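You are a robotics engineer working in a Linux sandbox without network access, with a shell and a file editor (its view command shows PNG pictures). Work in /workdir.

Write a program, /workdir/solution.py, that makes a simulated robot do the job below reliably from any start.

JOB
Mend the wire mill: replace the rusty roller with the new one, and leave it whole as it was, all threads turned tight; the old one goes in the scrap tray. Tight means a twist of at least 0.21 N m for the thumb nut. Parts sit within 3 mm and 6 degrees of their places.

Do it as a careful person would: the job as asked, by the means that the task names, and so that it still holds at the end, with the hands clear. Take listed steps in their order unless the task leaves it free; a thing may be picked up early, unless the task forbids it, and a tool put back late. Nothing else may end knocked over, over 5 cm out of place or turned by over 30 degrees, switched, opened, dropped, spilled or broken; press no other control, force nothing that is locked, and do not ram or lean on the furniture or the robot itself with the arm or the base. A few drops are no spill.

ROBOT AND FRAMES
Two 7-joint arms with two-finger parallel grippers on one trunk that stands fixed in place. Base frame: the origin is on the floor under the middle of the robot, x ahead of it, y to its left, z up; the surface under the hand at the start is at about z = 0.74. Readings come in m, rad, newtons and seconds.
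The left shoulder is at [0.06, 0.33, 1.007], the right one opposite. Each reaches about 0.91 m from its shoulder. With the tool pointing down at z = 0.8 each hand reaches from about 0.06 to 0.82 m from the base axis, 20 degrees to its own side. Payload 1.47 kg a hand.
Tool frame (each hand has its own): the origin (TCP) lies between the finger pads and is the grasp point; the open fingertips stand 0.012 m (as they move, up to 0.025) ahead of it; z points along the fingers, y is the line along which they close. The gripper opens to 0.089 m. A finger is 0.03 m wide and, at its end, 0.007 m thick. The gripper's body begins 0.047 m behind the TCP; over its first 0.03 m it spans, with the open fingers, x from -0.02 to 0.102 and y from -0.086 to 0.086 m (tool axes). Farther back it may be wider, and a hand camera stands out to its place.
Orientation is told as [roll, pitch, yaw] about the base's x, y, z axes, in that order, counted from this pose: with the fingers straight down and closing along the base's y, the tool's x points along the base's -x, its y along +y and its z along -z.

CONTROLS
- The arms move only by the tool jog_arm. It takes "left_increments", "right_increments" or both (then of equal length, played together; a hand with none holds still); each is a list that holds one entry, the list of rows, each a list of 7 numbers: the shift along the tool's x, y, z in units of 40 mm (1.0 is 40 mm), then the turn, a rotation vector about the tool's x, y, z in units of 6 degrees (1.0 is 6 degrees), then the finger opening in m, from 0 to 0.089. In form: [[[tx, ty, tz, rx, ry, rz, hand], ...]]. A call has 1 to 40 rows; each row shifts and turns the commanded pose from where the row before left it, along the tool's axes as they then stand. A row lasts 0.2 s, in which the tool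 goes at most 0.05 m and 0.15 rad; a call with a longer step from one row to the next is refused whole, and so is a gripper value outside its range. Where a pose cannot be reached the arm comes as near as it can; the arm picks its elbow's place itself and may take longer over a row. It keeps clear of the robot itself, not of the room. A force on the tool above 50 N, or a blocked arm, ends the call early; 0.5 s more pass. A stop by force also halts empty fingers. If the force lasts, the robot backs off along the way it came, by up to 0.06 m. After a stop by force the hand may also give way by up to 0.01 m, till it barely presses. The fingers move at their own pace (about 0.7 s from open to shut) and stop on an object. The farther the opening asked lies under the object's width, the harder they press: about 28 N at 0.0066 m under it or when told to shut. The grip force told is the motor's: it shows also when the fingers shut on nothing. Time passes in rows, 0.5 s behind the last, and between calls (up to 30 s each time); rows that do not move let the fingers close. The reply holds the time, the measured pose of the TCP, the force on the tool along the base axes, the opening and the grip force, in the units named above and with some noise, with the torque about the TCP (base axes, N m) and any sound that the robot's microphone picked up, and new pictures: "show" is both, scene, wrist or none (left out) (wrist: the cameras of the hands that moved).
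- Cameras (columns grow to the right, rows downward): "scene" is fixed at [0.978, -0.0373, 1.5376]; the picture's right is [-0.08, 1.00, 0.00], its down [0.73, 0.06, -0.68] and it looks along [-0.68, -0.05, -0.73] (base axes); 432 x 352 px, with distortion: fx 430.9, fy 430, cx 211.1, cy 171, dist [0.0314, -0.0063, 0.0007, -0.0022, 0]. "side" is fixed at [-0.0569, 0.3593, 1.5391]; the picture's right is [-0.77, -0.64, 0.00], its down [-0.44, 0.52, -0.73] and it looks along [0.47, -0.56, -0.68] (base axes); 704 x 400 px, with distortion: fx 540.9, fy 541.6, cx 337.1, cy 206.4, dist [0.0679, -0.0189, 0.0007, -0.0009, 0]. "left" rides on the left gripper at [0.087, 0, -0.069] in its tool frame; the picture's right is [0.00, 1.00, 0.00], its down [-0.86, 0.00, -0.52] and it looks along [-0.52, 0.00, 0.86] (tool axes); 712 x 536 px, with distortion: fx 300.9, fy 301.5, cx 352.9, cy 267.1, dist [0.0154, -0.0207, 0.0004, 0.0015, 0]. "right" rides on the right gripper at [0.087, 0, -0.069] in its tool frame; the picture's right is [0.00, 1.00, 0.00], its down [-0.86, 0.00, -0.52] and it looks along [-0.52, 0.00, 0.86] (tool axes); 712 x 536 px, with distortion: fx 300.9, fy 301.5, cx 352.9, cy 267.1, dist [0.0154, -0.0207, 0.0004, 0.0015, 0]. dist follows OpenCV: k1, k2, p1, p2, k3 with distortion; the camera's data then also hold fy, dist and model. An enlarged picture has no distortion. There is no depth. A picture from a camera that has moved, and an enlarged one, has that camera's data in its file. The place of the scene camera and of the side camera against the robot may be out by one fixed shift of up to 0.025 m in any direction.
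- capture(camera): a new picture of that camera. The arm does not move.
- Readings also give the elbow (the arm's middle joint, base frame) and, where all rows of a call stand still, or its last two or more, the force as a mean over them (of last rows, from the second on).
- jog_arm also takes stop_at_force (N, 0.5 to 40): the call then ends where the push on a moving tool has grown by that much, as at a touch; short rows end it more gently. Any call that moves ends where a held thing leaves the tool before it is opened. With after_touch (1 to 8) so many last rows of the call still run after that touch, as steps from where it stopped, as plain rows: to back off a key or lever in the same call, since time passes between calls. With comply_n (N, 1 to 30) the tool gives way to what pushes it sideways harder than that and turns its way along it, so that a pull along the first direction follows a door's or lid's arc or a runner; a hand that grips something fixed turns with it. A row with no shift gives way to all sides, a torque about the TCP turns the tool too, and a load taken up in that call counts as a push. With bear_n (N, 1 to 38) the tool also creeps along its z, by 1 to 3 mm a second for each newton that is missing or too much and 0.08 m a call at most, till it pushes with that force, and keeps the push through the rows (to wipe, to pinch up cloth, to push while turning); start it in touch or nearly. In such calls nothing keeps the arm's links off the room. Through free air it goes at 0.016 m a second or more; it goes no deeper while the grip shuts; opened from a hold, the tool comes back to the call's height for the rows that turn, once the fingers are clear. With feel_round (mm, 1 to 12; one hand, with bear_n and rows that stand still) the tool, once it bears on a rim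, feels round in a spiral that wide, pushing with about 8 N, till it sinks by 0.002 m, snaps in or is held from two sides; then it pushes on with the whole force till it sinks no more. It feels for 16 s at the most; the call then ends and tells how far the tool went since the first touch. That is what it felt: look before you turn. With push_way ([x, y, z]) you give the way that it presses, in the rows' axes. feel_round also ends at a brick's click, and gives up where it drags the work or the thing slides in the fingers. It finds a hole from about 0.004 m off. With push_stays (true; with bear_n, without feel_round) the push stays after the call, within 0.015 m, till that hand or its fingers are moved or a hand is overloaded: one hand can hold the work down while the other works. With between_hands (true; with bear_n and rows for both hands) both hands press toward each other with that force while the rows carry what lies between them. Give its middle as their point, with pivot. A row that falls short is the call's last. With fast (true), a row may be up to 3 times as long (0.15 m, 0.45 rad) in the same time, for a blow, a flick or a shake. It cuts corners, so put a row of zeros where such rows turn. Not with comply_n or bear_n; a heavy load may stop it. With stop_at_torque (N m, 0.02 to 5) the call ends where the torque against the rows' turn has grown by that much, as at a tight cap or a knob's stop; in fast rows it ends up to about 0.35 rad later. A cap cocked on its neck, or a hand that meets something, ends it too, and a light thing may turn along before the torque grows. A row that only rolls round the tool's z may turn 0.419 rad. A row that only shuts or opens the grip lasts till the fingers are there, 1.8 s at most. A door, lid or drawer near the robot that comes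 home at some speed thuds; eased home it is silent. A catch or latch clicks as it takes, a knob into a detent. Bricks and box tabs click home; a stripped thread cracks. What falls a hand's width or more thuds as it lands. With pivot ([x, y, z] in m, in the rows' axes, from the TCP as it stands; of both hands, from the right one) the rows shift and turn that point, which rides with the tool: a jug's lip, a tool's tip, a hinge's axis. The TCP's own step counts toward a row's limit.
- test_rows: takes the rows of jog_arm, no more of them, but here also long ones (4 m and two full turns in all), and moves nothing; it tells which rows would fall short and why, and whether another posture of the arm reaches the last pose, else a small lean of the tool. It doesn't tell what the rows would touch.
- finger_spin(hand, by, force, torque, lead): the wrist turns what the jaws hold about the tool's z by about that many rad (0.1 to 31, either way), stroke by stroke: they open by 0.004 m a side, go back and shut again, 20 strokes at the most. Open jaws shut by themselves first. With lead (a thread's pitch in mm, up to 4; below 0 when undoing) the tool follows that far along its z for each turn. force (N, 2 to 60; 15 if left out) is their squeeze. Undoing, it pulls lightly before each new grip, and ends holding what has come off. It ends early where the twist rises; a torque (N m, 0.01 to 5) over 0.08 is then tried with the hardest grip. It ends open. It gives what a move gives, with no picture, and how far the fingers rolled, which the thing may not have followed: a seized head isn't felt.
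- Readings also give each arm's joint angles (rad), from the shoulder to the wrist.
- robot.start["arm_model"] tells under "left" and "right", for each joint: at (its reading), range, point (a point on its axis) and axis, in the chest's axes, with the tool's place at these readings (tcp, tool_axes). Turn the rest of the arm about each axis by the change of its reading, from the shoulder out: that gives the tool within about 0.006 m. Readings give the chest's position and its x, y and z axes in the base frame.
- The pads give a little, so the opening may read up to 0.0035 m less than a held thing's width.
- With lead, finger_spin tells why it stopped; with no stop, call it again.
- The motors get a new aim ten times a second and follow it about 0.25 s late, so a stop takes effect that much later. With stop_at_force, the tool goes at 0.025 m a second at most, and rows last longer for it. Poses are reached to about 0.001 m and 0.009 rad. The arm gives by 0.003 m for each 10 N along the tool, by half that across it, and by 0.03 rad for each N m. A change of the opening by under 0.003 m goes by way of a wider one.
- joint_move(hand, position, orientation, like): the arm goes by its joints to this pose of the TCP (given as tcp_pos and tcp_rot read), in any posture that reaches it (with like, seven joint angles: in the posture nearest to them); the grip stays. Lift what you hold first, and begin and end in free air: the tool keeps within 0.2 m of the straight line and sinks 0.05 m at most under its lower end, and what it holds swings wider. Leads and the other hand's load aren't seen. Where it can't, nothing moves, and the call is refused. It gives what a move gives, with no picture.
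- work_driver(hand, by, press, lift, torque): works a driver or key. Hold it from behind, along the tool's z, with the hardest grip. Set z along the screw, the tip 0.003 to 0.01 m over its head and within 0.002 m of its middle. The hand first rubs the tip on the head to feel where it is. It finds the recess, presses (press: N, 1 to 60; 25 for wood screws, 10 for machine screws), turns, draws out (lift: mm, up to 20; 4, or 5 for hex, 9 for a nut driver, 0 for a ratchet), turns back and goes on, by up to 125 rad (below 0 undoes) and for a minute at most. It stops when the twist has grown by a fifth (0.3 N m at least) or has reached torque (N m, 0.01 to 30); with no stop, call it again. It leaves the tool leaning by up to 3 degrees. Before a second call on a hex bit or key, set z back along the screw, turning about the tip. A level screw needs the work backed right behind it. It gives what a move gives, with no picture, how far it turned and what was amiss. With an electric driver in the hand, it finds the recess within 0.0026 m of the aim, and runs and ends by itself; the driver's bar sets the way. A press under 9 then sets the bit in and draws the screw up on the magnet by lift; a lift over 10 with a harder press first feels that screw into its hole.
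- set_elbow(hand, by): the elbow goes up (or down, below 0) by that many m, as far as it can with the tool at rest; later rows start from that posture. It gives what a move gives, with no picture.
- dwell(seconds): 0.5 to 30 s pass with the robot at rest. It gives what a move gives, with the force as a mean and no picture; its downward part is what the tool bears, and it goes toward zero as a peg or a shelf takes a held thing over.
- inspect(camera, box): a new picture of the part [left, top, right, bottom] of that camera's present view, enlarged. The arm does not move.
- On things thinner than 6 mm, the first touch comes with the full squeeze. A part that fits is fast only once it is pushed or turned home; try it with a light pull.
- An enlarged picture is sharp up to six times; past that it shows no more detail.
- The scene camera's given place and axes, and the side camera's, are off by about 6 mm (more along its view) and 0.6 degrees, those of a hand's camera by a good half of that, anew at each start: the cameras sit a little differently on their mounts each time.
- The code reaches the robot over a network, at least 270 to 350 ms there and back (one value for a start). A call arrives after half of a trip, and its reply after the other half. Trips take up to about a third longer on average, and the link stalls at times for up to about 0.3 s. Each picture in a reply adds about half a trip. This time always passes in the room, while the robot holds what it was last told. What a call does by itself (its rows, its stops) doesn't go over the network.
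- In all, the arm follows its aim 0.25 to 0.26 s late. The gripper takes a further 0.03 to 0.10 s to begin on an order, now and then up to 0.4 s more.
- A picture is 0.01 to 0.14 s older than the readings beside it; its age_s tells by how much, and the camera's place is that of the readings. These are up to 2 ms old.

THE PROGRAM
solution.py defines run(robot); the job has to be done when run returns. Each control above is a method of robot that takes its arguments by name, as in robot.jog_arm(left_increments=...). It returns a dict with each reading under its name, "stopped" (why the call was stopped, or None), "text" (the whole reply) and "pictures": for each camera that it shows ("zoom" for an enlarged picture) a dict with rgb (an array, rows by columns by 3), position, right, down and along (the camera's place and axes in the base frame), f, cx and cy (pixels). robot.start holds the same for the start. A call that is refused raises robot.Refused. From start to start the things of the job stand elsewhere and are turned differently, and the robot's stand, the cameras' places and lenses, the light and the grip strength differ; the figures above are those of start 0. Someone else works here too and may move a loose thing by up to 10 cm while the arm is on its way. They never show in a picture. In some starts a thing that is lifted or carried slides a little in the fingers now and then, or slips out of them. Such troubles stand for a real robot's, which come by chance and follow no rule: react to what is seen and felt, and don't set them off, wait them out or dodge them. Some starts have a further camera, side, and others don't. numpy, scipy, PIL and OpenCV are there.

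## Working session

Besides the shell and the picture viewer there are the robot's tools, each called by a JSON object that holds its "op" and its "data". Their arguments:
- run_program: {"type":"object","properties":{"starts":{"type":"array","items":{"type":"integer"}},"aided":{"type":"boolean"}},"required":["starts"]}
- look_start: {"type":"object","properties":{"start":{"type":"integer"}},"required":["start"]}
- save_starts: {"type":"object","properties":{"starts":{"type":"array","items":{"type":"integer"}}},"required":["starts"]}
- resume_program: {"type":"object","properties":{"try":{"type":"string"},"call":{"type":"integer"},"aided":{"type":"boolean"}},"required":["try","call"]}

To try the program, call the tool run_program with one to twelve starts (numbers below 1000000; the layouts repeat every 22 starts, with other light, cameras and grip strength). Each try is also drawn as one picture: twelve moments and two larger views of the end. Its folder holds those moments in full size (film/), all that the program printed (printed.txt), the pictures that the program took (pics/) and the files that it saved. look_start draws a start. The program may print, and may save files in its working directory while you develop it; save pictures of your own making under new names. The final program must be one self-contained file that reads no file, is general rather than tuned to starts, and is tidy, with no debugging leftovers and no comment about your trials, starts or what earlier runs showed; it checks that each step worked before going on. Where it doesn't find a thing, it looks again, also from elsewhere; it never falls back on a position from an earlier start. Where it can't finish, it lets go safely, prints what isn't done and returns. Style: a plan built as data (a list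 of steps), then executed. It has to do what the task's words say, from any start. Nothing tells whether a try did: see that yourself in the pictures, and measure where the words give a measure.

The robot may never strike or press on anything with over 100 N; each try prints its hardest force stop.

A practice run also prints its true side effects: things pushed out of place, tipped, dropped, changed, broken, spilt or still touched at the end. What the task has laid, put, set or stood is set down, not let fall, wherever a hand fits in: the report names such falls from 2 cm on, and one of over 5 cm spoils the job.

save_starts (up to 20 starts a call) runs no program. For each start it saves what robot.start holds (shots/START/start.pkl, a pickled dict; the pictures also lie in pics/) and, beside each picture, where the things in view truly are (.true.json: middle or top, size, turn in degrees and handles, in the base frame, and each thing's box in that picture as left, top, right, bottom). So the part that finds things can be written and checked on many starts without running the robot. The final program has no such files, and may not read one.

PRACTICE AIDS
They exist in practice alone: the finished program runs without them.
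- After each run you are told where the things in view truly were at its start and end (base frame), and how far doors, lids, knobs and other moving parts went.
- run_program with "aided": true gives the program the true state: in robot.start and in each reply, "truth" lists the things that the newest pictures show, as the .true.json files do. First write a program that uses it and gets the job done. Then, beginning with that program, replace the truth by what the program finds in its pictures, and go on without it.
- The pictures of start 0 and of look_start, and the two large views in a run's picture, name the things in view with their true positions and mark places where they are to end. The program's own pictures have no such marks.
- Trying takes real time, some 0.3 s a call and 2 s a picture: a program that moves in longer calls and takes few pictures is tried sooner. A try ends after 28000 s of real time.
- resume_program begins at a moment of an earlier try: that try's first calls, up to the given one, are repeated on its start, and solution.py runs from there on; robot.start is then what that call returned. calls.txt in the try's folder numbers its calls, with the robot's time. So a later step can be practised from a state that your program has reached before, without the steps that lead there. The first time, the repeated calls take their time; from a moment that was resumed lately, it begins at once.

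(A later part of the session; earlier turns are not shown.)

```bash
cd /workdir && cat src/e_job.py
```

```text
# ------------------------------------------------------------------ taking and leaving parts

GRIP_HEIGHT = 16.5 * MM                 # of the tool over a part's origin
SHALLOW_GRIP = 20 * MM                  # leaves more room to turn a part over
HOVER = 0.075
STEEPEST = 58 * DEG                     # slant of the hand
RAMP = 0.2                              # slope of the fingers' way from which one is under the part
WORK_AREA = np.array([0.32, 0.245])     # along and across the mill, from its middle
PITCHES = [tilt(pitch=angle * DEG) for angle in (0, -15, 15, -32, 32, -45, 45, 56)]
ROOMS = [(12, 17), (7, 17), (6, 10), (2, 10), (2, 6)]   # mm round the hand; mm of play in the jaws

# A way to take a part. The grip is the tool's pose in the part's frame, and the width is that of
# the part between the fingers. A direct way leads straight to the part's goal.
Way = namedtuple("Way", "cost arm grip width direct opening")


def bite(shape, grip):
    """How far a grip has a part's core inside the edges of the finger pads."""
    x, _, z = apply(inv(grip), shape.core).T
    return np.minimum(FINGER_TIP - z, 15 * MM - np.abs(x)).max()


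def eased_up(tool, height):
    """A tool pose raised by a height, but no nearer to either finger's side."""
    across = tool[:3, 1]
    up = np.array([0, 0, 1]) - across * across[2]
    return pose(up * height / up[2]) @ tool


def grips(part, place):
    """Yields the cost, the grip and the width for each way to put the fingers round a part."""
    shape = part.shape
    pitches, shifts = (PITCHES[:1], [0]) if part.mounted else (PITCHES, shape.shifts)
    heights = [GRIP_HEIGHT] + [SHALLOW_GRIP] * int(lean(place) > 20 * DEG)
    for span in shape.spans @ place[:3, :3].T:
        width = round(norm(span), 3)
        if abs(span[2]) > width * (0.1 if part.mounted else 0.55):
            continue
        level = pose(place[:3, 3], np.arctan2(-span[0], span[1])) @ tilt(np.arcsin(span[2] / width))
        along = (level if shape is NUT else place)[:3, 0]
        for pitch, shift, height in product(pitches, shifts, heights):
            tool = pose(along * shift) @ level @ pitch @ pose((0, 0, height)) @ DOWN
            lift = max(TABLE_HEIGHT + MM - apply(tool, hand_hull(width + 0.01))[:, 2].min(), 0)
            grip, slant = inv(place) @ eased_up(tool, lift), lean(tool @ DOWN)
            depth, body = bite(shape, grip), apply(inv(grip), shape.skin)
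            if slant < STEEPEST and depth > 3 * MM and (body[:, 2].min() > -0.04 or all(
                    solid.distance(body).min() > 3 * MM for solid in [*PALM, CAMERA])):
                yield 50 * abs(shift) + 3 * slant + 150 * max(8 * MM - depth, 0), grip, width


def releases(shape, grip, width, steepest=STEEPEST):
    """The lies in which a hand with this grip can set a part on the table, as (lean, up) pairs.

    A part that falls the last bit must not do so onto a finger, or it rolls down it.
    """
    ups = shape.ups @ grip[:3, :3]
    fall = ((apply(inv(grip), shape.hull) @ ups.T).min(axis=0)
            - (hand_hull(round(width, 3)) @ ups.T).min(axis=0))
    possible = (-ups[:, 2] > np.cos(steepest)) & (fall < np.where(abs(ups[:, 1]) > RAMP, 0, 7 * MM))
    costs = shape.leans + 0.1 * ups[:, 2] + 20 * np.maximum(fall, 0)
    return [(shape.leans[k], shape.ups[k]) for k in np.argsort(costs) if possible[k]]


class Handling(Bench):
    """Picking parts up wherever they lie, and putting them down on the table."""

    def misgiving(self, tool):
        """What it costs to go for a pose again, or for one like it, that has not worked out."""
        return sum(4 * np.exp(-distance(tool, other) / 0.02) for other in self.failed)

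    def nearest_goal(self, arm, grip, goals, terrain):
        """The cost and the pose of the goal that suits an upright hand with this grip best."""
        found = [(np.inf, None)]
        for goal in goals:
            tool = goal @ grip
            if (-tool[2, 2] > np.cos(10 * DEG) and arm.strain(tool) <= 1
                    and terrain.headroom(tool, hand_skin(AJAR), 4 * MM) > -MM):
                found.append((arm.strain(tool) + 3 * lean(tool @ DOWN), goal))
        return min(found, key=lambda option: option[0])

    def prospects(self, part, place, goals, arms):
        """The ways to take a part that lies like this, the best first, not minding what is near.

        Next best to a direct way is one that can lay the part down more nearly the right way up.
        """
        found, terrain = [], self.terrain(part)
        for cost, grip, width in grips(part, place):
            lies = releases(part.shape, grip, width, STEEPEST - 3 * DEG)
            detour = 4 + 8 * (lies[0][0] if lies else TURN)
            for arm in [self.fitter] if part.mounted else self.arms:
                onward, _ = self.nearest_goal(arm, grip, goals * (arm in arms), terrain)
                total = cost + min(onward, detour) + (arm is not self.busy)
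                found.append(Way(total, arm, grip, width, onward < detour, None))
        return sorted(found, key=lambda way: way.cost)

    def fitted(self, way, part, place):
        """A way with its opening and its full cost, or None if the hand cannot get there."""
        tool, terrain = place @ way.grip, self.terrain(part)
        strain = way.arm.strain(tool)
        for crowding, (margin, room) in enumerate(ROOMS if strain <= 1 else []):
            opening = round(way.width + room * MM, 3)
            lift = max(0, *(MM - terrain.headroom(tool @ pose((0, 0, -back)), hand_skin(opening),
                                                  margin * MM) for back in (0, 0.025, 0.05, HOVER)))
            grip = inv(place) @ eased_up(tool, lift)
            if lift < 6 * MM and bite(part.shape, grip) > 3 * MM:
                cost = way.cost + strain + 0.5 * crowding + 100 * lift + self.misgiving(tool)
                return way._replace(cost=cost, grip=grip, opening=opening)
        return None

    def choose(self, part, ways):
        """The best way to take a part where it is, or None. The hand prefers to stay put."""
        choice = None
        for way in ways:
            if choice and way.cost - 1 > choice.cost:
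                break
            way = self.fitted(way, part, part.pose)
            if way:
                way = way._replace(cost=way.cost - self.is_before(way.arm, part, way.grip))
                choice = way if not choice or way.cost < choice.cost else choice
        return choice

    def can_take(self, part):
        return self.choose(part, self.prospects(part, part.pose, [], ())) is not None

    def in_tray(self, part):
        return apart(part.pose, self.tray.pose) < 0.04

    def fetch(self, part, goals, arms):
        """Gets a part into one of these hands so that it can be brought to one of the goals.

        If need be, the part is first turned the right way up, or laid somewhere else. Where
        that takes more than one turn, the hand varies its grip and its spot.
        """
        for turn in range(8):
            way = self.take(part, goals, arms)
            if way.direct:
                return way.arm
            release = self.park(way.arm, goals, arms)
            if turn:
                self.failed.append(release)
        raise Trouble(f"the {part.name} does not come to lie well")

    def take(self, part, goals=(), arms=()):
        """Picks a part up, once it has been seen from close by. Returns the way that it did."""
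        seen = False
        for _ in range(12):
            way = self.choose(part, self.prospects(part, part.pose, list(goals), arms))
            note("way", part.name, way and (way.arm.side, "cost %.2f" % way.cost, way.direct, way.opening, describe(part.pose @ way.grip @ DOWN)))  #DEV
            if way is None:
                self.make_room(part)
                seen = False
                continue
            self.failed.append(part.pose @ way.grip)
            if seen and self.is_before(way.arm, part, way.grip):
                self.pick(way, part)
                self.failed.pop()
                return way
            doubts = len(self.mistaken)
            seen = self.approach(way.arm, part, way.grip, way.opening)
            if len(self.mistaken) == doubts:
                self.failed.pop()
        raise Trouble(f"the {part.name} is not to be caught")

    def before(self, arm, part, grip):
        return arm.behind(part.pose @ grip, 0.1 if part.mounted else HOVER)

    def is_before(self, arm, part, grip):
        return arm is self.busy and arm.miss(self.before(arm, part, grip)) < 12 * MM

    def approach(self, arm, part, grip, opening):
        """Holds the open hand before a part and looks. Tells whether it was seen from there."""
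        before = self.before(arm, part, grip)
        starts = [arm.behind(before, back) for back in (0, 0.03, 0.06, 0.09)]
        self.travel(arm, next((start for start in starts if self.terrain().headroom(
            start, arm.skin(), 6 * MM) > 0), before))
        arm.grip(opening)
        arm.settle(before, 10 * MM)
        view = self.look(arm)
        if part.mounted:
            self.check_seat(part, view)
            return True
        seen = self.follow_up(part, view)
        if part.mounted:
            raise Trouble(f"the {part.name} is back in its seat")
        if part.fell_at is not None:
            self.keep_track(view, part.pose[:2, 3], 0.15, but=part)
        return seen

    def reach_in(self, arm, tool):
        """Brings the hand from before a pose to it. Tells whether nothing was in the way."""
        back = min(norm(arm.tool[:3, 3] - tool[:3, 3]), HOVER)
        arm.settle(arm.behind(tool, back), 2 * MM)
        return not (arm.feel(arm.behind(tool, 0.6 * back), 5) or arm.feel(tool, 5))

    def pick(self, way, part):
        arm, tool = way.arm, part.pose @ way.grip
        arm.grip(way.opening)
        if not self.reach_in(arm, tool):
            arm.follow([arm.behind(arm.tool, 0.04)], 0.015)
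            raise Trouble(f"the fingers met something on their way to the {part.name}")
        arm.settle(tool, 0.7 * MM)
        arm.grip(min(SHUT, round(way.width - 0.01, 3)))
        if not arm.holds_something():
            raise Trouble(f"the fingers missed the {part.name}")
        arm.load, arm.hold = part, inv(arm.tool) @ part.pose
        arm.hold[1, 3] = 0
        # The bridge is so long that the fingers still find an end of it after it has been moved.
        if (part.shape is BRIDGE and not part.mounted and part.fell_at is None
                and self.check_hold(arm)[1] < CERTAIN):
            self.let_go(arm)
            part.fell_at = part.pose[:2, 3]
            raise Trouble("the bridge is not gripped by its middle")
        part.mounted = False
        if not self.lift_out(arm):
            raise Trouble(f"the {part.name} is stuck")

    def make_room(self, part):
        """Lays aside a loose part that crowds this one; if there is none, drags this one away."""
        for other in self.standing(part):
            if (other in self.parts and not other.mounted and not self.in_tray(other)
                    and self.gap(part, part.pose, [other]) < 0.02 and self.can_take(other)):
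                return self.park(self.take(other).arm)
        if part.mounted:
            raise Trouble(f"the way to the {part.name} is blocked")
        return self.drag(part)

    def drags(self, part):
        """Yields the cost, the arm, the tool's pose and the shift for ways to drag a part."""
        terrain, skin = self.terrain(part), apply(part.pose, part.shape.skin)
        middle = part.pose[:2, 3]
        top = (*middle, skin[norm(skin[:, :2] - middle, axis=1) < 16 * MM, 2].max())
        shifts = []
        for shift in ring(0.05, 0, 16):
            path = np.concatenate([skin + shift * share for share in (0.2, 0.4, 0.7, 1)])
            rubbing = np.mean(terrain.heights(path) > path[:, 2] + 2 * MM)
            crowding = np.mean([terrain.heights(skin + shift, margin) > TABLE_HEIGHT + MM
                                for margin in (0.006, 0.018, 0.03)])
            overhang = self.outside(skin + shift, 0.03).max()
            shifts.append((20 * rubbing + 2 * crowding + 20 * overhang, shift))
        shifts.sort(key=lambda option: option[0])

        def fits(tool):
            return arm.strain(tool) <= 1 and terrain.headroom(tool, hand_skin(0), 2 * MM) > 0

        angles = grid(range(0, 360, 15), (0, -5, 5, -12, 12, -25, 25), (0, 20, 40)) * DEG
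        for arm, (yaw, roll, pitch) in product(self.arms, angles):
            tool = (pose(top, heading(self.mill.pose) + yaw) @ tilt(roll) @ tilt(pitch=pitch)
                    @ pose((-14 * MM * (pitch > 0), 0, FINGER_TIP)) @ DOWN)
            if fits(tool) and fits(tool @ pose((0, 0, -HOVER / 2))):
                effort = arm.strain(tool) + pitch + 2 * abs(roll) + self.misgiving(tool)
                yield from islice(((cost + effort, arm, tool, shift) for cost, shift in shifts[:5]
                                   if fits(pose(shift / 2) @ tool) and fits(pose(shift) @ tool)), 1)

    def drag(self, part):
        """Presses the shut fingertips on a part that they cannot grip, and draws it free."""
        options = list(self.drags(part))
        if not options:
            self.doubt(part)
            raise Trouble(f"no hand could get at the {part.name}")
        _, arm, tool, shift = min(options, key=lambda option: option[0])
        note("drag", part.name, arm.side, "cost %.2f" % _, describe(tool @ DOWN), shift)  #DEV
        before = part.pose
        self.failed.append(tool)
        if (not self.approach(arm, part, inv(before) @ tool, OPEN)
                or norm(part.pose[:3, 3] - before[:3, 3]) > 6 * MM):
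            self.failed.pop()
            return
        tool = pose(part.pose[:3, 3] - before[:3, 3]) @ tool
        arm.grip(0.0)
        if self.reach_in(arm, raised(tool, 8 * MM)) and arm.feel(raised(tool, -8 * MM), 3, 2 * MM):
            arm.follow([raised(arm.tool, -(3 if part.shape is NUT else 5) * MM)])
            for _ in range(4):
                rest = (tool - arm.tool)[:3, 3] * (1, 1, 0) + shift
                if not arm.follow([pose(rest) @ arm.tool], 5 * MM, stop_at_force=15):
                    break
                arm.follow([raised(arm.tool, 2.5 * MM)])
            part.pose = pose((arm.tool - tool)[:3, 3] * (1, 1, 0)) @ part.pose
        part.fell_at = part.pose[:2, 3]
        arm.follow([arm.behind(arm.tool, height) for height in (0.01, HOVER)], 0.025)
        arm.grip(OPEN)
        self.follow_up(part, self.look(arm))

    def depth(self, part, place):
        """How far a part must rise from a place till it is clear of all round it."""
        return 3 * MM - self.terrain(part).headroom(place, part.shape.skin, 4 * MM)

    def lift_out(self, arm):
        """Lifts the held part gently out of whatever it is in. Tells whether it came free."""
        start, depth = arm.tool, self.depth(arm.load, arm.tool @ arm.hold)
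        for _ in range(3 * (depth > 5 * MM)):
< truncated lines 293-444 >
..."""
        self.free_hand()
        for part in map(self.things.get, names):
            if part.pose is None:
                self.find(part, [], part.fell_at, 0.3)


# ------------------------------------------------------------------ the job's steps

SNUG, TIGHT = 0.15, (0.33, 0.3, 0.27)   # N m; the lower twists are for fingers that slip
NUDGES = np.r_[np.zeros((2, 3)), ring(1.2 * MM, 0, 6), ring(2.4 * MM, 0, 8)]


class Job(Handling):
    """The steps of the repair. Each starts from what is known, so it can be run again."""

    def survey(self):
        """Finds the mill, picks the arm that will work on it, then finds the other things."""
        mill = self.mill
        for arm in self.arms:
            arm.swing(arm.rest())
        self.find(mill, self.views, np.array([0.55, 0.0]), 0.6)
        for part in self.mounted():
            part.pose = self.seat(part)
        studs = [self.seat(part) for part in self.parts if part.shape is NUT]
        self.fitter = min(self.arms, key=lambda arm: max(arm.polar(stud)[0] for stud in studs))
        arm, centre = self.fitter, mill.pose[:2, 3]
        for wind in np.array([60, 140, 220, 300]) * DEG:
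            self.travel(arm, arm.lookout(centre, SURVEY_HEIGHT, wind))
            self.views.insert(0, self.look(arm))
        leeway = spread(12, 12, 5, yaw=3)
        mill.pose = max((mill.pose, spun(mill.pose, np.pi)), key=lambda guess: sum(
            self.sight(mill, view, guess, leeway).score for view in self.views[:4]))
        self.calibrate(self.views)
        self.find_leaflet(self.views)
        for thing in (self.tray, self.things["new roller"]):
            self.find(thing, self.views, centre, 0.4)

    # -- out of the mill and into it

    def take_out(self, name):
        """Lifts a part out of the mill and lays it on the table."""
        part = self.things[name]
        for _ in range(4):
            if not part.mounted and self.gap(part, part.pose) > 0.015:
                return
            self.park(self.take(part).arm)
        raise Trouble(f"the {name} does not come to lie clear of the other things")

    def scrap(self, name):
        """Lays a part in the scrap tray."""
        part = self.things[name]

        def places():
            floor = TABLE_HEIGHT + 4 * MM
            return [part.shape.resting(self.tray.pose @ turn @ tilt(roll * DEG), floor)
                    for turn in self.tray.shape.symmetries for roll in range(0, 360, 15)]

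        if part.fell_at is not None and self.in_tray(part) and not self.can_take(part):
            return self.check_scrapped(part, next(self.lookouts(part.pose[:2, 3])))
        arm = self.fetch(part, places(), self.arms)
        for _ in range(4):
            _, place = self.nearest_goal(arm, inv(arm.hold), places(), self.terrain())
            if place is None:
                raise Trouble("this hand cannot get into the scrap tray")
            self.travel(arm, arm.above(place @ inv(arm.hold), 0.05))
            view, _ = self.check_hold(arm)
            before = self.tray.pose
            if not self.follow_up(self.tray, view):
                continue
            place = self.tray.pose @ inv(before) @ place
            self.travel(arm, arm.above(place @ inv(arm.hold), 0.04))
            if self.lower(arm, place):
                self.let_go(arm)
                part.fell_at = None
                return self.check_scrapped(part, self.look(arm))
        raise Trouble(f"the {name} does not go into the scrap tray")

    def check_scrapped(self, part, view):
        leeway = levelled(spread(8, 10, 3, 8, 3, 6), part.pose)
        found = best([self.sight(part, view, part.pose @ tilt(roll * DEG), leeway)
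                      for roll in (0, -20, 20, -40, 40)])
        tray = self.sight(self.tray, view, self.tray.pose, spread(6, 6, 1, yaw=4))
        if min(found.score, tray.score) < 0.5:
            part.lose(part.pose)
            raise Trouble(f"the {part.name} is not seen in the scrap tray")

    def fetch_for_seat(self, part):
        """Gets a part into the fitter's hand, ready to go into its seat."""
        seat = self.seat(part)
        seats = [seat @ turn for turn in part.shape.symmetries]
        arm = self.fetch(part, seats, [self.fitter])
        _, nearest = self.nearest_goal(arm, inv(arm.hold), seats, self.terrain())
        if nearest is not None:
            arm.hold = arm.hold @ inv(nearest) @ seat
        return arm

    def line_up(self, arm, nudge):
        """Holds a part just over its seat, off by a nudge. Returns the tool's pose at the seat."""
        part = arm.load
        _, score = self.check_hold(arm)
        if score < FAINT or lean(arm.hold @ DOWN) > 12 * DEG:
            raise Trouble(f"the {part.name} does not lie well in the hand")
        seat = self.seat(part) @ pose(nudge)
        if part.shape is NUT:
            seat = pose(seat[:3, 3], heading(arm.tool @ arm.hold))
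        tool, depth = seat @ inv(arm.hold), self.depth(part, self.seat(part))
        arm.settle(arm.above(tool, depth + 4 * MM), 0.9 * MM)
        arm.settle(arm.above(tool, depth))
        return tool

    def slide_in(self, arm, tool):
        """Lowers the hand till something holds it. Tells whether the part is in its seat then."""
        entered = arm.tool[2, 3] - 9 * MM
        for _ in range(8):
            before = arm.tool[2, 3]
            force, aim = (5, entered - 2 * MM) if before > entered else (12, tool[2, 3] - 4 * MM)
            arm.feel(raised(arm.tool, aim - before), force, 2.5 * MM)
            if arm.tool[2, 3] < tool[2, 3] + 1.5 * MM or arm.tool[2, 3] > before - 0.7 * MM:
                break
        note("put in", untwist(inv(tool) @ arm.tool) / np.repeat([MM, DEG], 3))  #DEV
        return arm.tool[2, 3] < tool[2, 3] + 2.5 * MM

    def put_in(self, name):
        """Lowers a roller or the bridge into its seat."""
        part = self.things[name]
        if part.mounted:
            return self.look_at_seat(part)
        arm, seat = self.fetch_for_seat(part), self.seat(part)
        self.travel(arm, arm.above(seat @ inv(arm.hold), self.depth(part, seat) + 0.012))
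        for nudge in NUDGES:
            if self.slide_in(arm, self.line_up(arm, nudge)):
                part.mounted, part.pose, part.fell_at = True, seat, None
                self.let_go(arm)
                return self.look_at_seat(part)
            if not self.lift_out(arm):
                break
        raise Trouble(f"the {name} does not go into its seat")

    def look_at_seat(self, part):
        arm, wind = self.fitter, np.clip(self.fitter.polar(self.fitter.tool)[3], 1, TURN - 1)
        self.travel(arm, arm.lookout(part.pose[:2, 3], max(part.pose[2, 3] + 0.09, 0.93), wind))
        self.check_seat(part, self.look(arm))

    # -- threads

    def on_nut(self, nut):
        """The tool's pose, at its present yaw, for a nut on its stud."""
        height = GRIP_HEIGHT + np.clip(nut.height, 0, THREAD_LENGTH)
        return pose(self.seat(nut)[:3, 3] + [0, 0, height], heading(self.fitter.tool @ DOWN)) @ DOWN

    def over_stud(self, nut, way, height):
        """The tool's pose over a nut's seat, wound back for a turn this way."""
        place = self.fitter.polar(raised(self.seat(nut), GRIP_HEIGHT + height))[:3]
        return self.fitter.drawn_in(self.fitter.unpolar(*place, np.pi + way * 110 * DEG))

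    def go_to_nut(self, nut, way):
        """Brings the open fingers round a nut on its stud."""
        arm = self.fitter
        self.travel(arm, self.over_stud(nut, way, 0.045))
        arm.grip(OPEN)
        arm.settle(self.over_stud(nut, way, 0.025), 1.2 * MM)
        if arm.feel(self.on_nut(nut), 5):
            raise Trouble(f"the fingers met something on their way to the {nut.name}")

    def regrip(self, nut, way, room):
        """Takes a fresh grip on a nut, with room to turn it so far this way."""
        arm = self.fitter
        arm.roll(-way * min(arm.roll_room(-way), max(room - arm.roll_room(way), 0)), AJAR)
        arm.settle(self.on_nut(nut), 0.9 * MM)
        arm.grip(SHUT)
        if not arm.holds_something():
            nut.lose(nut.pose)
            raise Trouble(f"the fingers missed the {nut.name}")

    def stroke(self, nut, way, longest=TURN, **stop):
        """Turns a nut as far as the wrist goes. Tells whether a stop ended the turn."""
        arm = self.fitter
        self.regrip(nut, way, longest)
        angle = way * min(arm.roll_room(way), longest)
        # A nut that comes off must not be pressed back, or it catches in its thread again.
        advance = angle / TURN * THREAD_PITCH - (way < 0) * 0.5 * MM
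        turned, stopped = arm.roll(angle, SHUT, advance, **stop)
        nut.height -= turned / TURN * THREAD_PITCH
        note("stroke", nut.name, "turned %.2f height %.2f" % (turned, nut.height / MM), stopped)  #DEV
        return stopped

    def comes_off(self):
        """Pulls lightly at the nut in the hand."""
        arm = self.fitter
        start = arm.tool
        stopped = arm.follow([raised(start, 5.5 * MM)], 2 * MM, stop_at_force=5)
        return not stopped and arm.tool[2, 3] > start[2, 3] + 3 * MM

    def unscrew(self, name):
        """Turns a nut off its stud and lays it on the table."""
        nut, arm = self.things[name], self.fitter
        if not nut.mounted:
            return self.take_out(name)
        self.go_to_nut(nut, -1)
        for _ in range(16):
            if nut.height > THREAD_LENGTH + 1.5 * MM:
                self.stroke(nut, 1, 2.5)
                nut.height = THREAD_LENGTH - 2 * MM
            self.stroke(nut, -1)
            hold = inv(arm.tool) @ raised(self.seat(nut), min(nut.height, THREAD_LENGTH))
            if nut.height > THREAD_LENGTH - 2.5 * MM and self.comes_off():
                nut.mounted, arm.load, arm.hold = False, nut, hold
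                return self.park(arm)
        raise Trouble(f"the {name} does not come off")

    def start_thread(self, nut):
        """Sets a nut on its stud and turns it till the thread holds it."""
        arm = self.fetch_for_seat(nut)
        for nudge in NUDGES:
            self.travel(arm, self.over_stud(nut, 1, 0.028))
            tool = self.line_up(arm, nudge)
            if not arm.feel(raised(tool, THREAD_LENGTH - 5 * MM), 3, 1.5 * MM):
                continue
            note("on stud", untwist(inv(tool) @ arm.tool) / np.repeat([MM, DEG], 3))  #DEV
            axis, angles = pose((arm.tool @ arm.hold)[:3, 3]), np.arange(1, 27) * 0.13
            arm.follow([axis @ pose((0, 0, -angle / TURN * THREAD_PITCH), -angle) @ inv(axis)
                        @ arm.tool for angle in angles])
            if not self.comes_off():
                nut.mounted, nut.pose, nut.fell_at = True, self.seat(nut), None
                nut.height = THREAD_LENGTH - angles[-1] / TURN * THREAD_PITCH
                arm.load = arm.hold = None
                return
        raise Trouble(f"the {nut.name} does not take to its thread")

    def screw_on(self, name):
        """Runs a nut down its stud till it bears on the bridge."""
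        nut = self.things[name]
        if nut.mounted:
            self.go_to_nut(nut, 1)
        else:
            self.start_thread(nut)
        for _ in range(12):
            if self.stroke(nut, 1, stop_at_torque=SNUG) and nut.height < 1.5 * MM:
                break
        nut.height = 0
        self.let_go(self.fitter)
        self.look_at_seat(nut)

    def tighten(self, name):
        """Turns a nut that is down, bit by bit, till it bears well over the twist asked for."""
        nut, arm = self.things[name], self.fitter
        if not nut.mounted or nut.height > 1.5 * MM:
            self.screw_on(name)
        self.go_to_nut(nut, 1)
        for wanted in TIGHT:
            self.regrip(nut, 1, 2.5)
            twists = [0.0]
            while len(twists) < 22 and np.mean(twists[-2:]) < wanted:
                arm.roll(0.16 if twists[-1] < wanted - 0.12 else 0.07, SHUT, rate=0.08)
                twists.append(arm.torque)
            note("twists", twists)  #DEV
            if np.mean(twists[-2:]) >= wanted:
                self.let_go(arm)
                self.look_at_seat(nut)
                return print(f"The {name} bears {np.mean(twists[-2:]):.2f} N m.")
        raise Trouble(f"the {name} does not get tight")

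    def withdraw(self):
        """Leaves both hands empty and clear of everything."""
        arm = self.busy or self.arms[0]
        if arm.load and arm.holds_something():
            arm.feel(raised(arm.tool, TABLE_HEIGHT - arm.tool[2, 3]), 5)
        if arm.opening <= SHUT:
            self.let_go(arm)
        self.travel(arm, arm.rest())


# ------------------------------------------------------------------ the plan

PLAN = [
    ("find the mill, the scrap tray and the new roller", Job.survey, ()),
    ("unscrew the crank-side nut", Job.unscrew, ("crank-side nut",)),
    ("unscrew the other nut", Job.unscrew, ("other nut",)),
    ("lift off the bridge", Job.take_out, ("bridge",)),
    ("take out the grooved roller", Job.take_out, ("grooved roller",)),
    ("lay the rusty roller in the scrap tray", Job.scrap, ("rusty roller",)),
    ("put in the new roller", Job.put_in, ("new roller",)),
    ("put back the grooved roller", Job.put_in, ("grooved roller",)),
    ("put back the bridge", Job.put_in, ("bridge",)),
    ("screw on the crank-side nut", Job.screw_on, ("crank-side nut",)),
    ("screw on the other nut", Job.screw_on, ("other nut",)),
    ("tighten the other nut", Job.tighten, ("other nut",)),
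    ("tighten the crank-side nut", Job.tighten, ("crank-side nut",)),
]
ATTEMPTS = 8                            # at one step
SEARCHES = 3                            # all round, for a thing that is missing


def attempt(robot, what, *actions):
    """Runs actions. If they do not work, prints why and returns that trouble."""
    note("=====", what)  #DEV
    try:
        for action in actions:
            action()
    except (Trouble, robot.Refused) as trouble:
        print(f"Could not {what}: {trouble}.")
        note("TROUBLE", what, trouble)  #DEV
        return trouble
    return None


def carry_out(robot, job, what, step, names):
    """Tries a step till it has worked. Tells whether it has."""
    job.failed, job.mistaken, searches = [], [], 0
    for _ in range(ATTEMPTS):
        trouble = attempt(robot, what, partial(job.get_ready, *names), partial(step, job, *names))
        searches += isinstance(trouble, Missing)
        if trouble is None or searches == SEARCHES:
            break
    return trouble is None


def run(robot):
    job = Job(robot)
    note_job(job)  #DEV
    for number, entry in enumerate(PLAN):
        if not carry_out(robot, job, *entry):
            attempt(robot, "put down what is in the hand", job.free_hand)
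            print("Not done:", "; ".join(what for what, _, _ in PLAN[number:]) + ".")
            break
    else:
        print("The mill is mended.")
    attempt(robot, "withdraw the hand", job.withdraw)
```

```bash
cd /workdir && sed -n 290,450p src/e_job.py
```

```text
        """Lifts the held part gently out of whatever it is in. Tells whether it came free."""
        start, depth = arm.tool, self.depth(arm.load, arm.tool @ arm.hold)
        for _ in range(3 * (depth > 5 * MM)):
            left = start[2, 3] + depth - arm.tool[2, 3]
            if not arm.feel(arm.above(arm.tool, left + 2 * MM), 16):
                break
        return arm.tool[2, 3] > start[2, 3] + depth - 6 * MM

    def check_hold(self, arm):
        """Measures how the part lies in the hand. Returns the view and the score of the fit."""
        view, part = self.look(arm), arm.load
        if part.shape is NUT:
            close, loose = spread(2, 2, 1.5, 2, 2), spread(7, 7, 5, 12, 12)
        else:
            close, loose = (turned(leeway, arm.hold) for leeway in (
                spread(3, 1, 2, 4, 3, 1.5), spread(12, 1, 8, 12, 14, 2)))
        found = Sighting(0, arm.tool @ arm.hold)
        for leeway in (close, loose, close):
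            sighting = self.sight(part, view, found.pose, leeway)
            if sighting.score > found.score + 0.02:
                found = sighting
        if found.score > FAINT:
            arm.hold = inv(arm.tool) @ found.pose
        note("hold", part.name, "%.2f" % found.score, untwist(arm.hold @ DOWN) / np.repeat([MM, DEG], 3))  #DEV
        return view, found.score

    def lower(self, arm, goal):
        """Sets the held part down at a pose. Tells whether it met the surface there."""
        tool = goal @ inv(arm.hold)
        for height, step in ((10 * MM, 5 * MM), (-9 * MM, 2 * MM)):
            touched = arm.feel(raised(tool, height), 4, step)
            if touched:
                break
        note("lowered", touched, describe(arm.tool @ arm.hold), "%.1f" % ((arm.tool[2, 3] - tool[2, 3]) / MM))  #DEV
        if touched and arm.tool[2, 3] - tool[2, 3] < 8 * MM:
            return True
        arm.follow([arm.above(arm.tool, 0.03)], 0.015)
        return False

    def let_go(self, arm):
        """Opens the fingers and draws the hand back, the lower finger first going aside."""
        if arm.load and not arm.load.mounted:
            arm.load.pose = arm.load.shape.plain(arm.tool @ arm.hold)
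        arm.load = arm.hold = None
        across = arm.tool[:3, 1]
        if lean(arm.tool @ DOWN) > 12 * DEG and abs(across[2]) < RAMP:
            arm.follow([raised(arm.tool, 1.5 * MM)])
        arm.grip(arm.clear)
        if abs(across[2]) > RAMP:
            arm.follow([pose(across * across[2] * (-18, -18, 5) * MM) @ arm.tool], 4 * MM)
        arm.follow([arm.behind(arm.tool, height) for height in (0.01, 0.02, 0.03, HOVER)], 0.025)
        arm.grip(max(arm.opening, AJAR - MM))

    def outside(self, points, margin=0.0):
        """How far points are beyond the part of the table that is known to be there."""
        local = np.abs(apply(inv(self.mill.pose), points)[:, :2])
        return np.maximum((local - WORK_AREA).max(axis=1) + margin, 0)

    def free_spots(self, arm, up):
        """Yields poses on bare table where this hand can leave its part, the best first."""
        part, terrain, held = arm.load, self.terrain(), arm.tool @ arm.hold
        lie = part.shape.resting(righted(pose(-held[:3, 3]) @ held, up))
        along, across = (np.arange(-end, end, 0.015) for end in WORK_AREA)
        centres = apply(self.mill.pose, grid(along, across, 0))
        other = next(other for other in self.arms if other is not arm)
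        shared = norm(centres[:, :2] - other.shoulder[:2], axis=1) < 0.78
        outline = apply(lie, part.shape.skin[::len(part.shape.skin) // 30]) * (1, 1, 0)
        near_leaflet = 0 if self.leaflet.pose is None else ramp(
            apply(inv(self.leaflet.pose), centres)[:, 1], -0.25, -0.1)
        spots = []
        for turn in np.arange(-180, 180, 15) * DEG:
            points = (centres[:, None] + apply(pose(yaw=turn), outline)).reshape(-1, 3)
            edge, rough, *heights = [values.reshape(len(centres), -1) for values in (
                self.outside(points, 0.06), self.roughness(points),
                *(terrain.heights(points, margin) for margin in (0.018, 0.03, 0.04)))]
            crowding = (np.max(heights, axis=2) > TABLE_HEIGHT + MM).sum(axis=0)
            costs = (norm(centres[:, :2] - held[:2, 3], axis=1) + 0.04 * abs(turn) + 0.15 * shared
                     + 0.4 * rough.mean(axis=1) + 0.1 * crowding ** 2 + 2 * edge.max(axis=1)
                     + 0.08 * near_leaflet)
            spots += [(costs[k], *centres[k, :2], turn)
                      for k in np.flatnonzero((crowding < 3) & (edge.max(axis=1) < 0.06))]
        for _, x, y, turn in sorted(spots):
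            spot = pose((x, y, 0), turn) @ lie
            tool = spot @ inv(arm.hold)
            if (arm.strain(tool) < 0.88 and self.misgiving(tool) < 0.2
                    and terrain.headroom(tool, hand_skin(arm.clear), 0.015) > -8 * MM):
                yield spot

    def best_spot(self, arm, goals, arms):
        """A free spot for the held part, from which it can be taken on towards its goals."""
        part, grip = arm.load, inv(arm.hold)
        for up in [up for _, up in releases(part.shape, grip, arm.width)[:4]] + [-grip[:3, 2]]:
            spots = self.free_spots(arm, up)
            first = next(spots, None)
            if first is None:
                continue
            after = inv(first) @ part.shape.lying(first)
            ways = self.prospects(part, first @ after, goals, arms) if goals else []
            ways = [way for way in ways[:8] if way.cost < ways[0].cost + 2]
            for spot in chain([first], spots) if ways else ():
                if any(way.arm.strain(spot @ after @ way.grip) < 0.95
                       and self.fitted(way, part, spot @ after) for way in ways):
                    return spot
            return first
        raise Trouble(f"there is no free spot for the {part.name}")

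    def park(self, arm, goals=(), arms=()):
        """Puts the held part down, as nearly upright as it can. Returns the pose it let go at."""
        part = arm.load
        if part.fell_at is not None:
            self.check_hold(arm)
        for _ in range(4):
            spot = self.best_spot(arm, goals, arms)
            note("spot", part.name, describe(inv(self.mill.pose) @ spot), describe(spot @ inv(arm.hold) @ DOWN))  #DEV
            self.failed.append(spot @ inv(arm.hold))
            self.travel(arm, arm.above(spot @ inv(arm.hold), 0.04))
            _, score = self.check_hold(arm)
            arm.settle(arm.above(spot @ inv(arm.hold), 0.035), 3 * MM)
            if self.lower(arm, spot):
                release = self.failed.pop()
                self.let_go(arm)
                part.pose = part.shape.lying(part.pose)
                if part.fell_at is not None or score < FOUND or lean(part.shape.plain(spot)) > DEG:
                    part.fell_at = spot[:2, 3]
                if self.follow_up(part, self.look(arm)) and lean(part.pose) < DEG:
                    part.fell_at = None
                return release
        raise Trouble(f"the {part.name} does not come down on the table")

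    def check_seat(self, part, view):
        """Makes sure by a view that a part sits in its seat; if not, it counts as fallen."""
        seat = self.seat(part)
        score, found = best([self.sight(part, view, spun(seat, turn), spread(3, 3, 3, 2, 2, 2))
                             for turn in (0, np.pi)])
        if (score < 0.5 or norm(found[:3, 3] - seat[:3, 3]) > 3 * MM
                or self.is_reversed(part, found)):
            part.lose(seat)
            raise Trouble(f"the {part.name} is not seen in its seat")

    def free_hand(self):
        """Puts down what a hand still holds, or notes that it has lost it."""
        arm = self.busy
        if arm and arm.load:
            part, place = arm.load, arm.tool @ arm.hold
            if arm.holds_something() and self.lift_out(arm):
                self.park(arm)
                part.fell_at = part.pose[:2, 3]
            else:
                self.let_go(arm)
                part.lose(place)
        elif arm and arm.opening <= SHUT:
            self.let_go(arm)

    def get_ready(self, *names):
        """Frees the hand, and looks for those of these parts that have gone astray."""
        self.free_hand()
        for part in map(self.things.get, names):
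            if part.pose is None:
                self.find(part, [], part.fell_at, 0.3)
```

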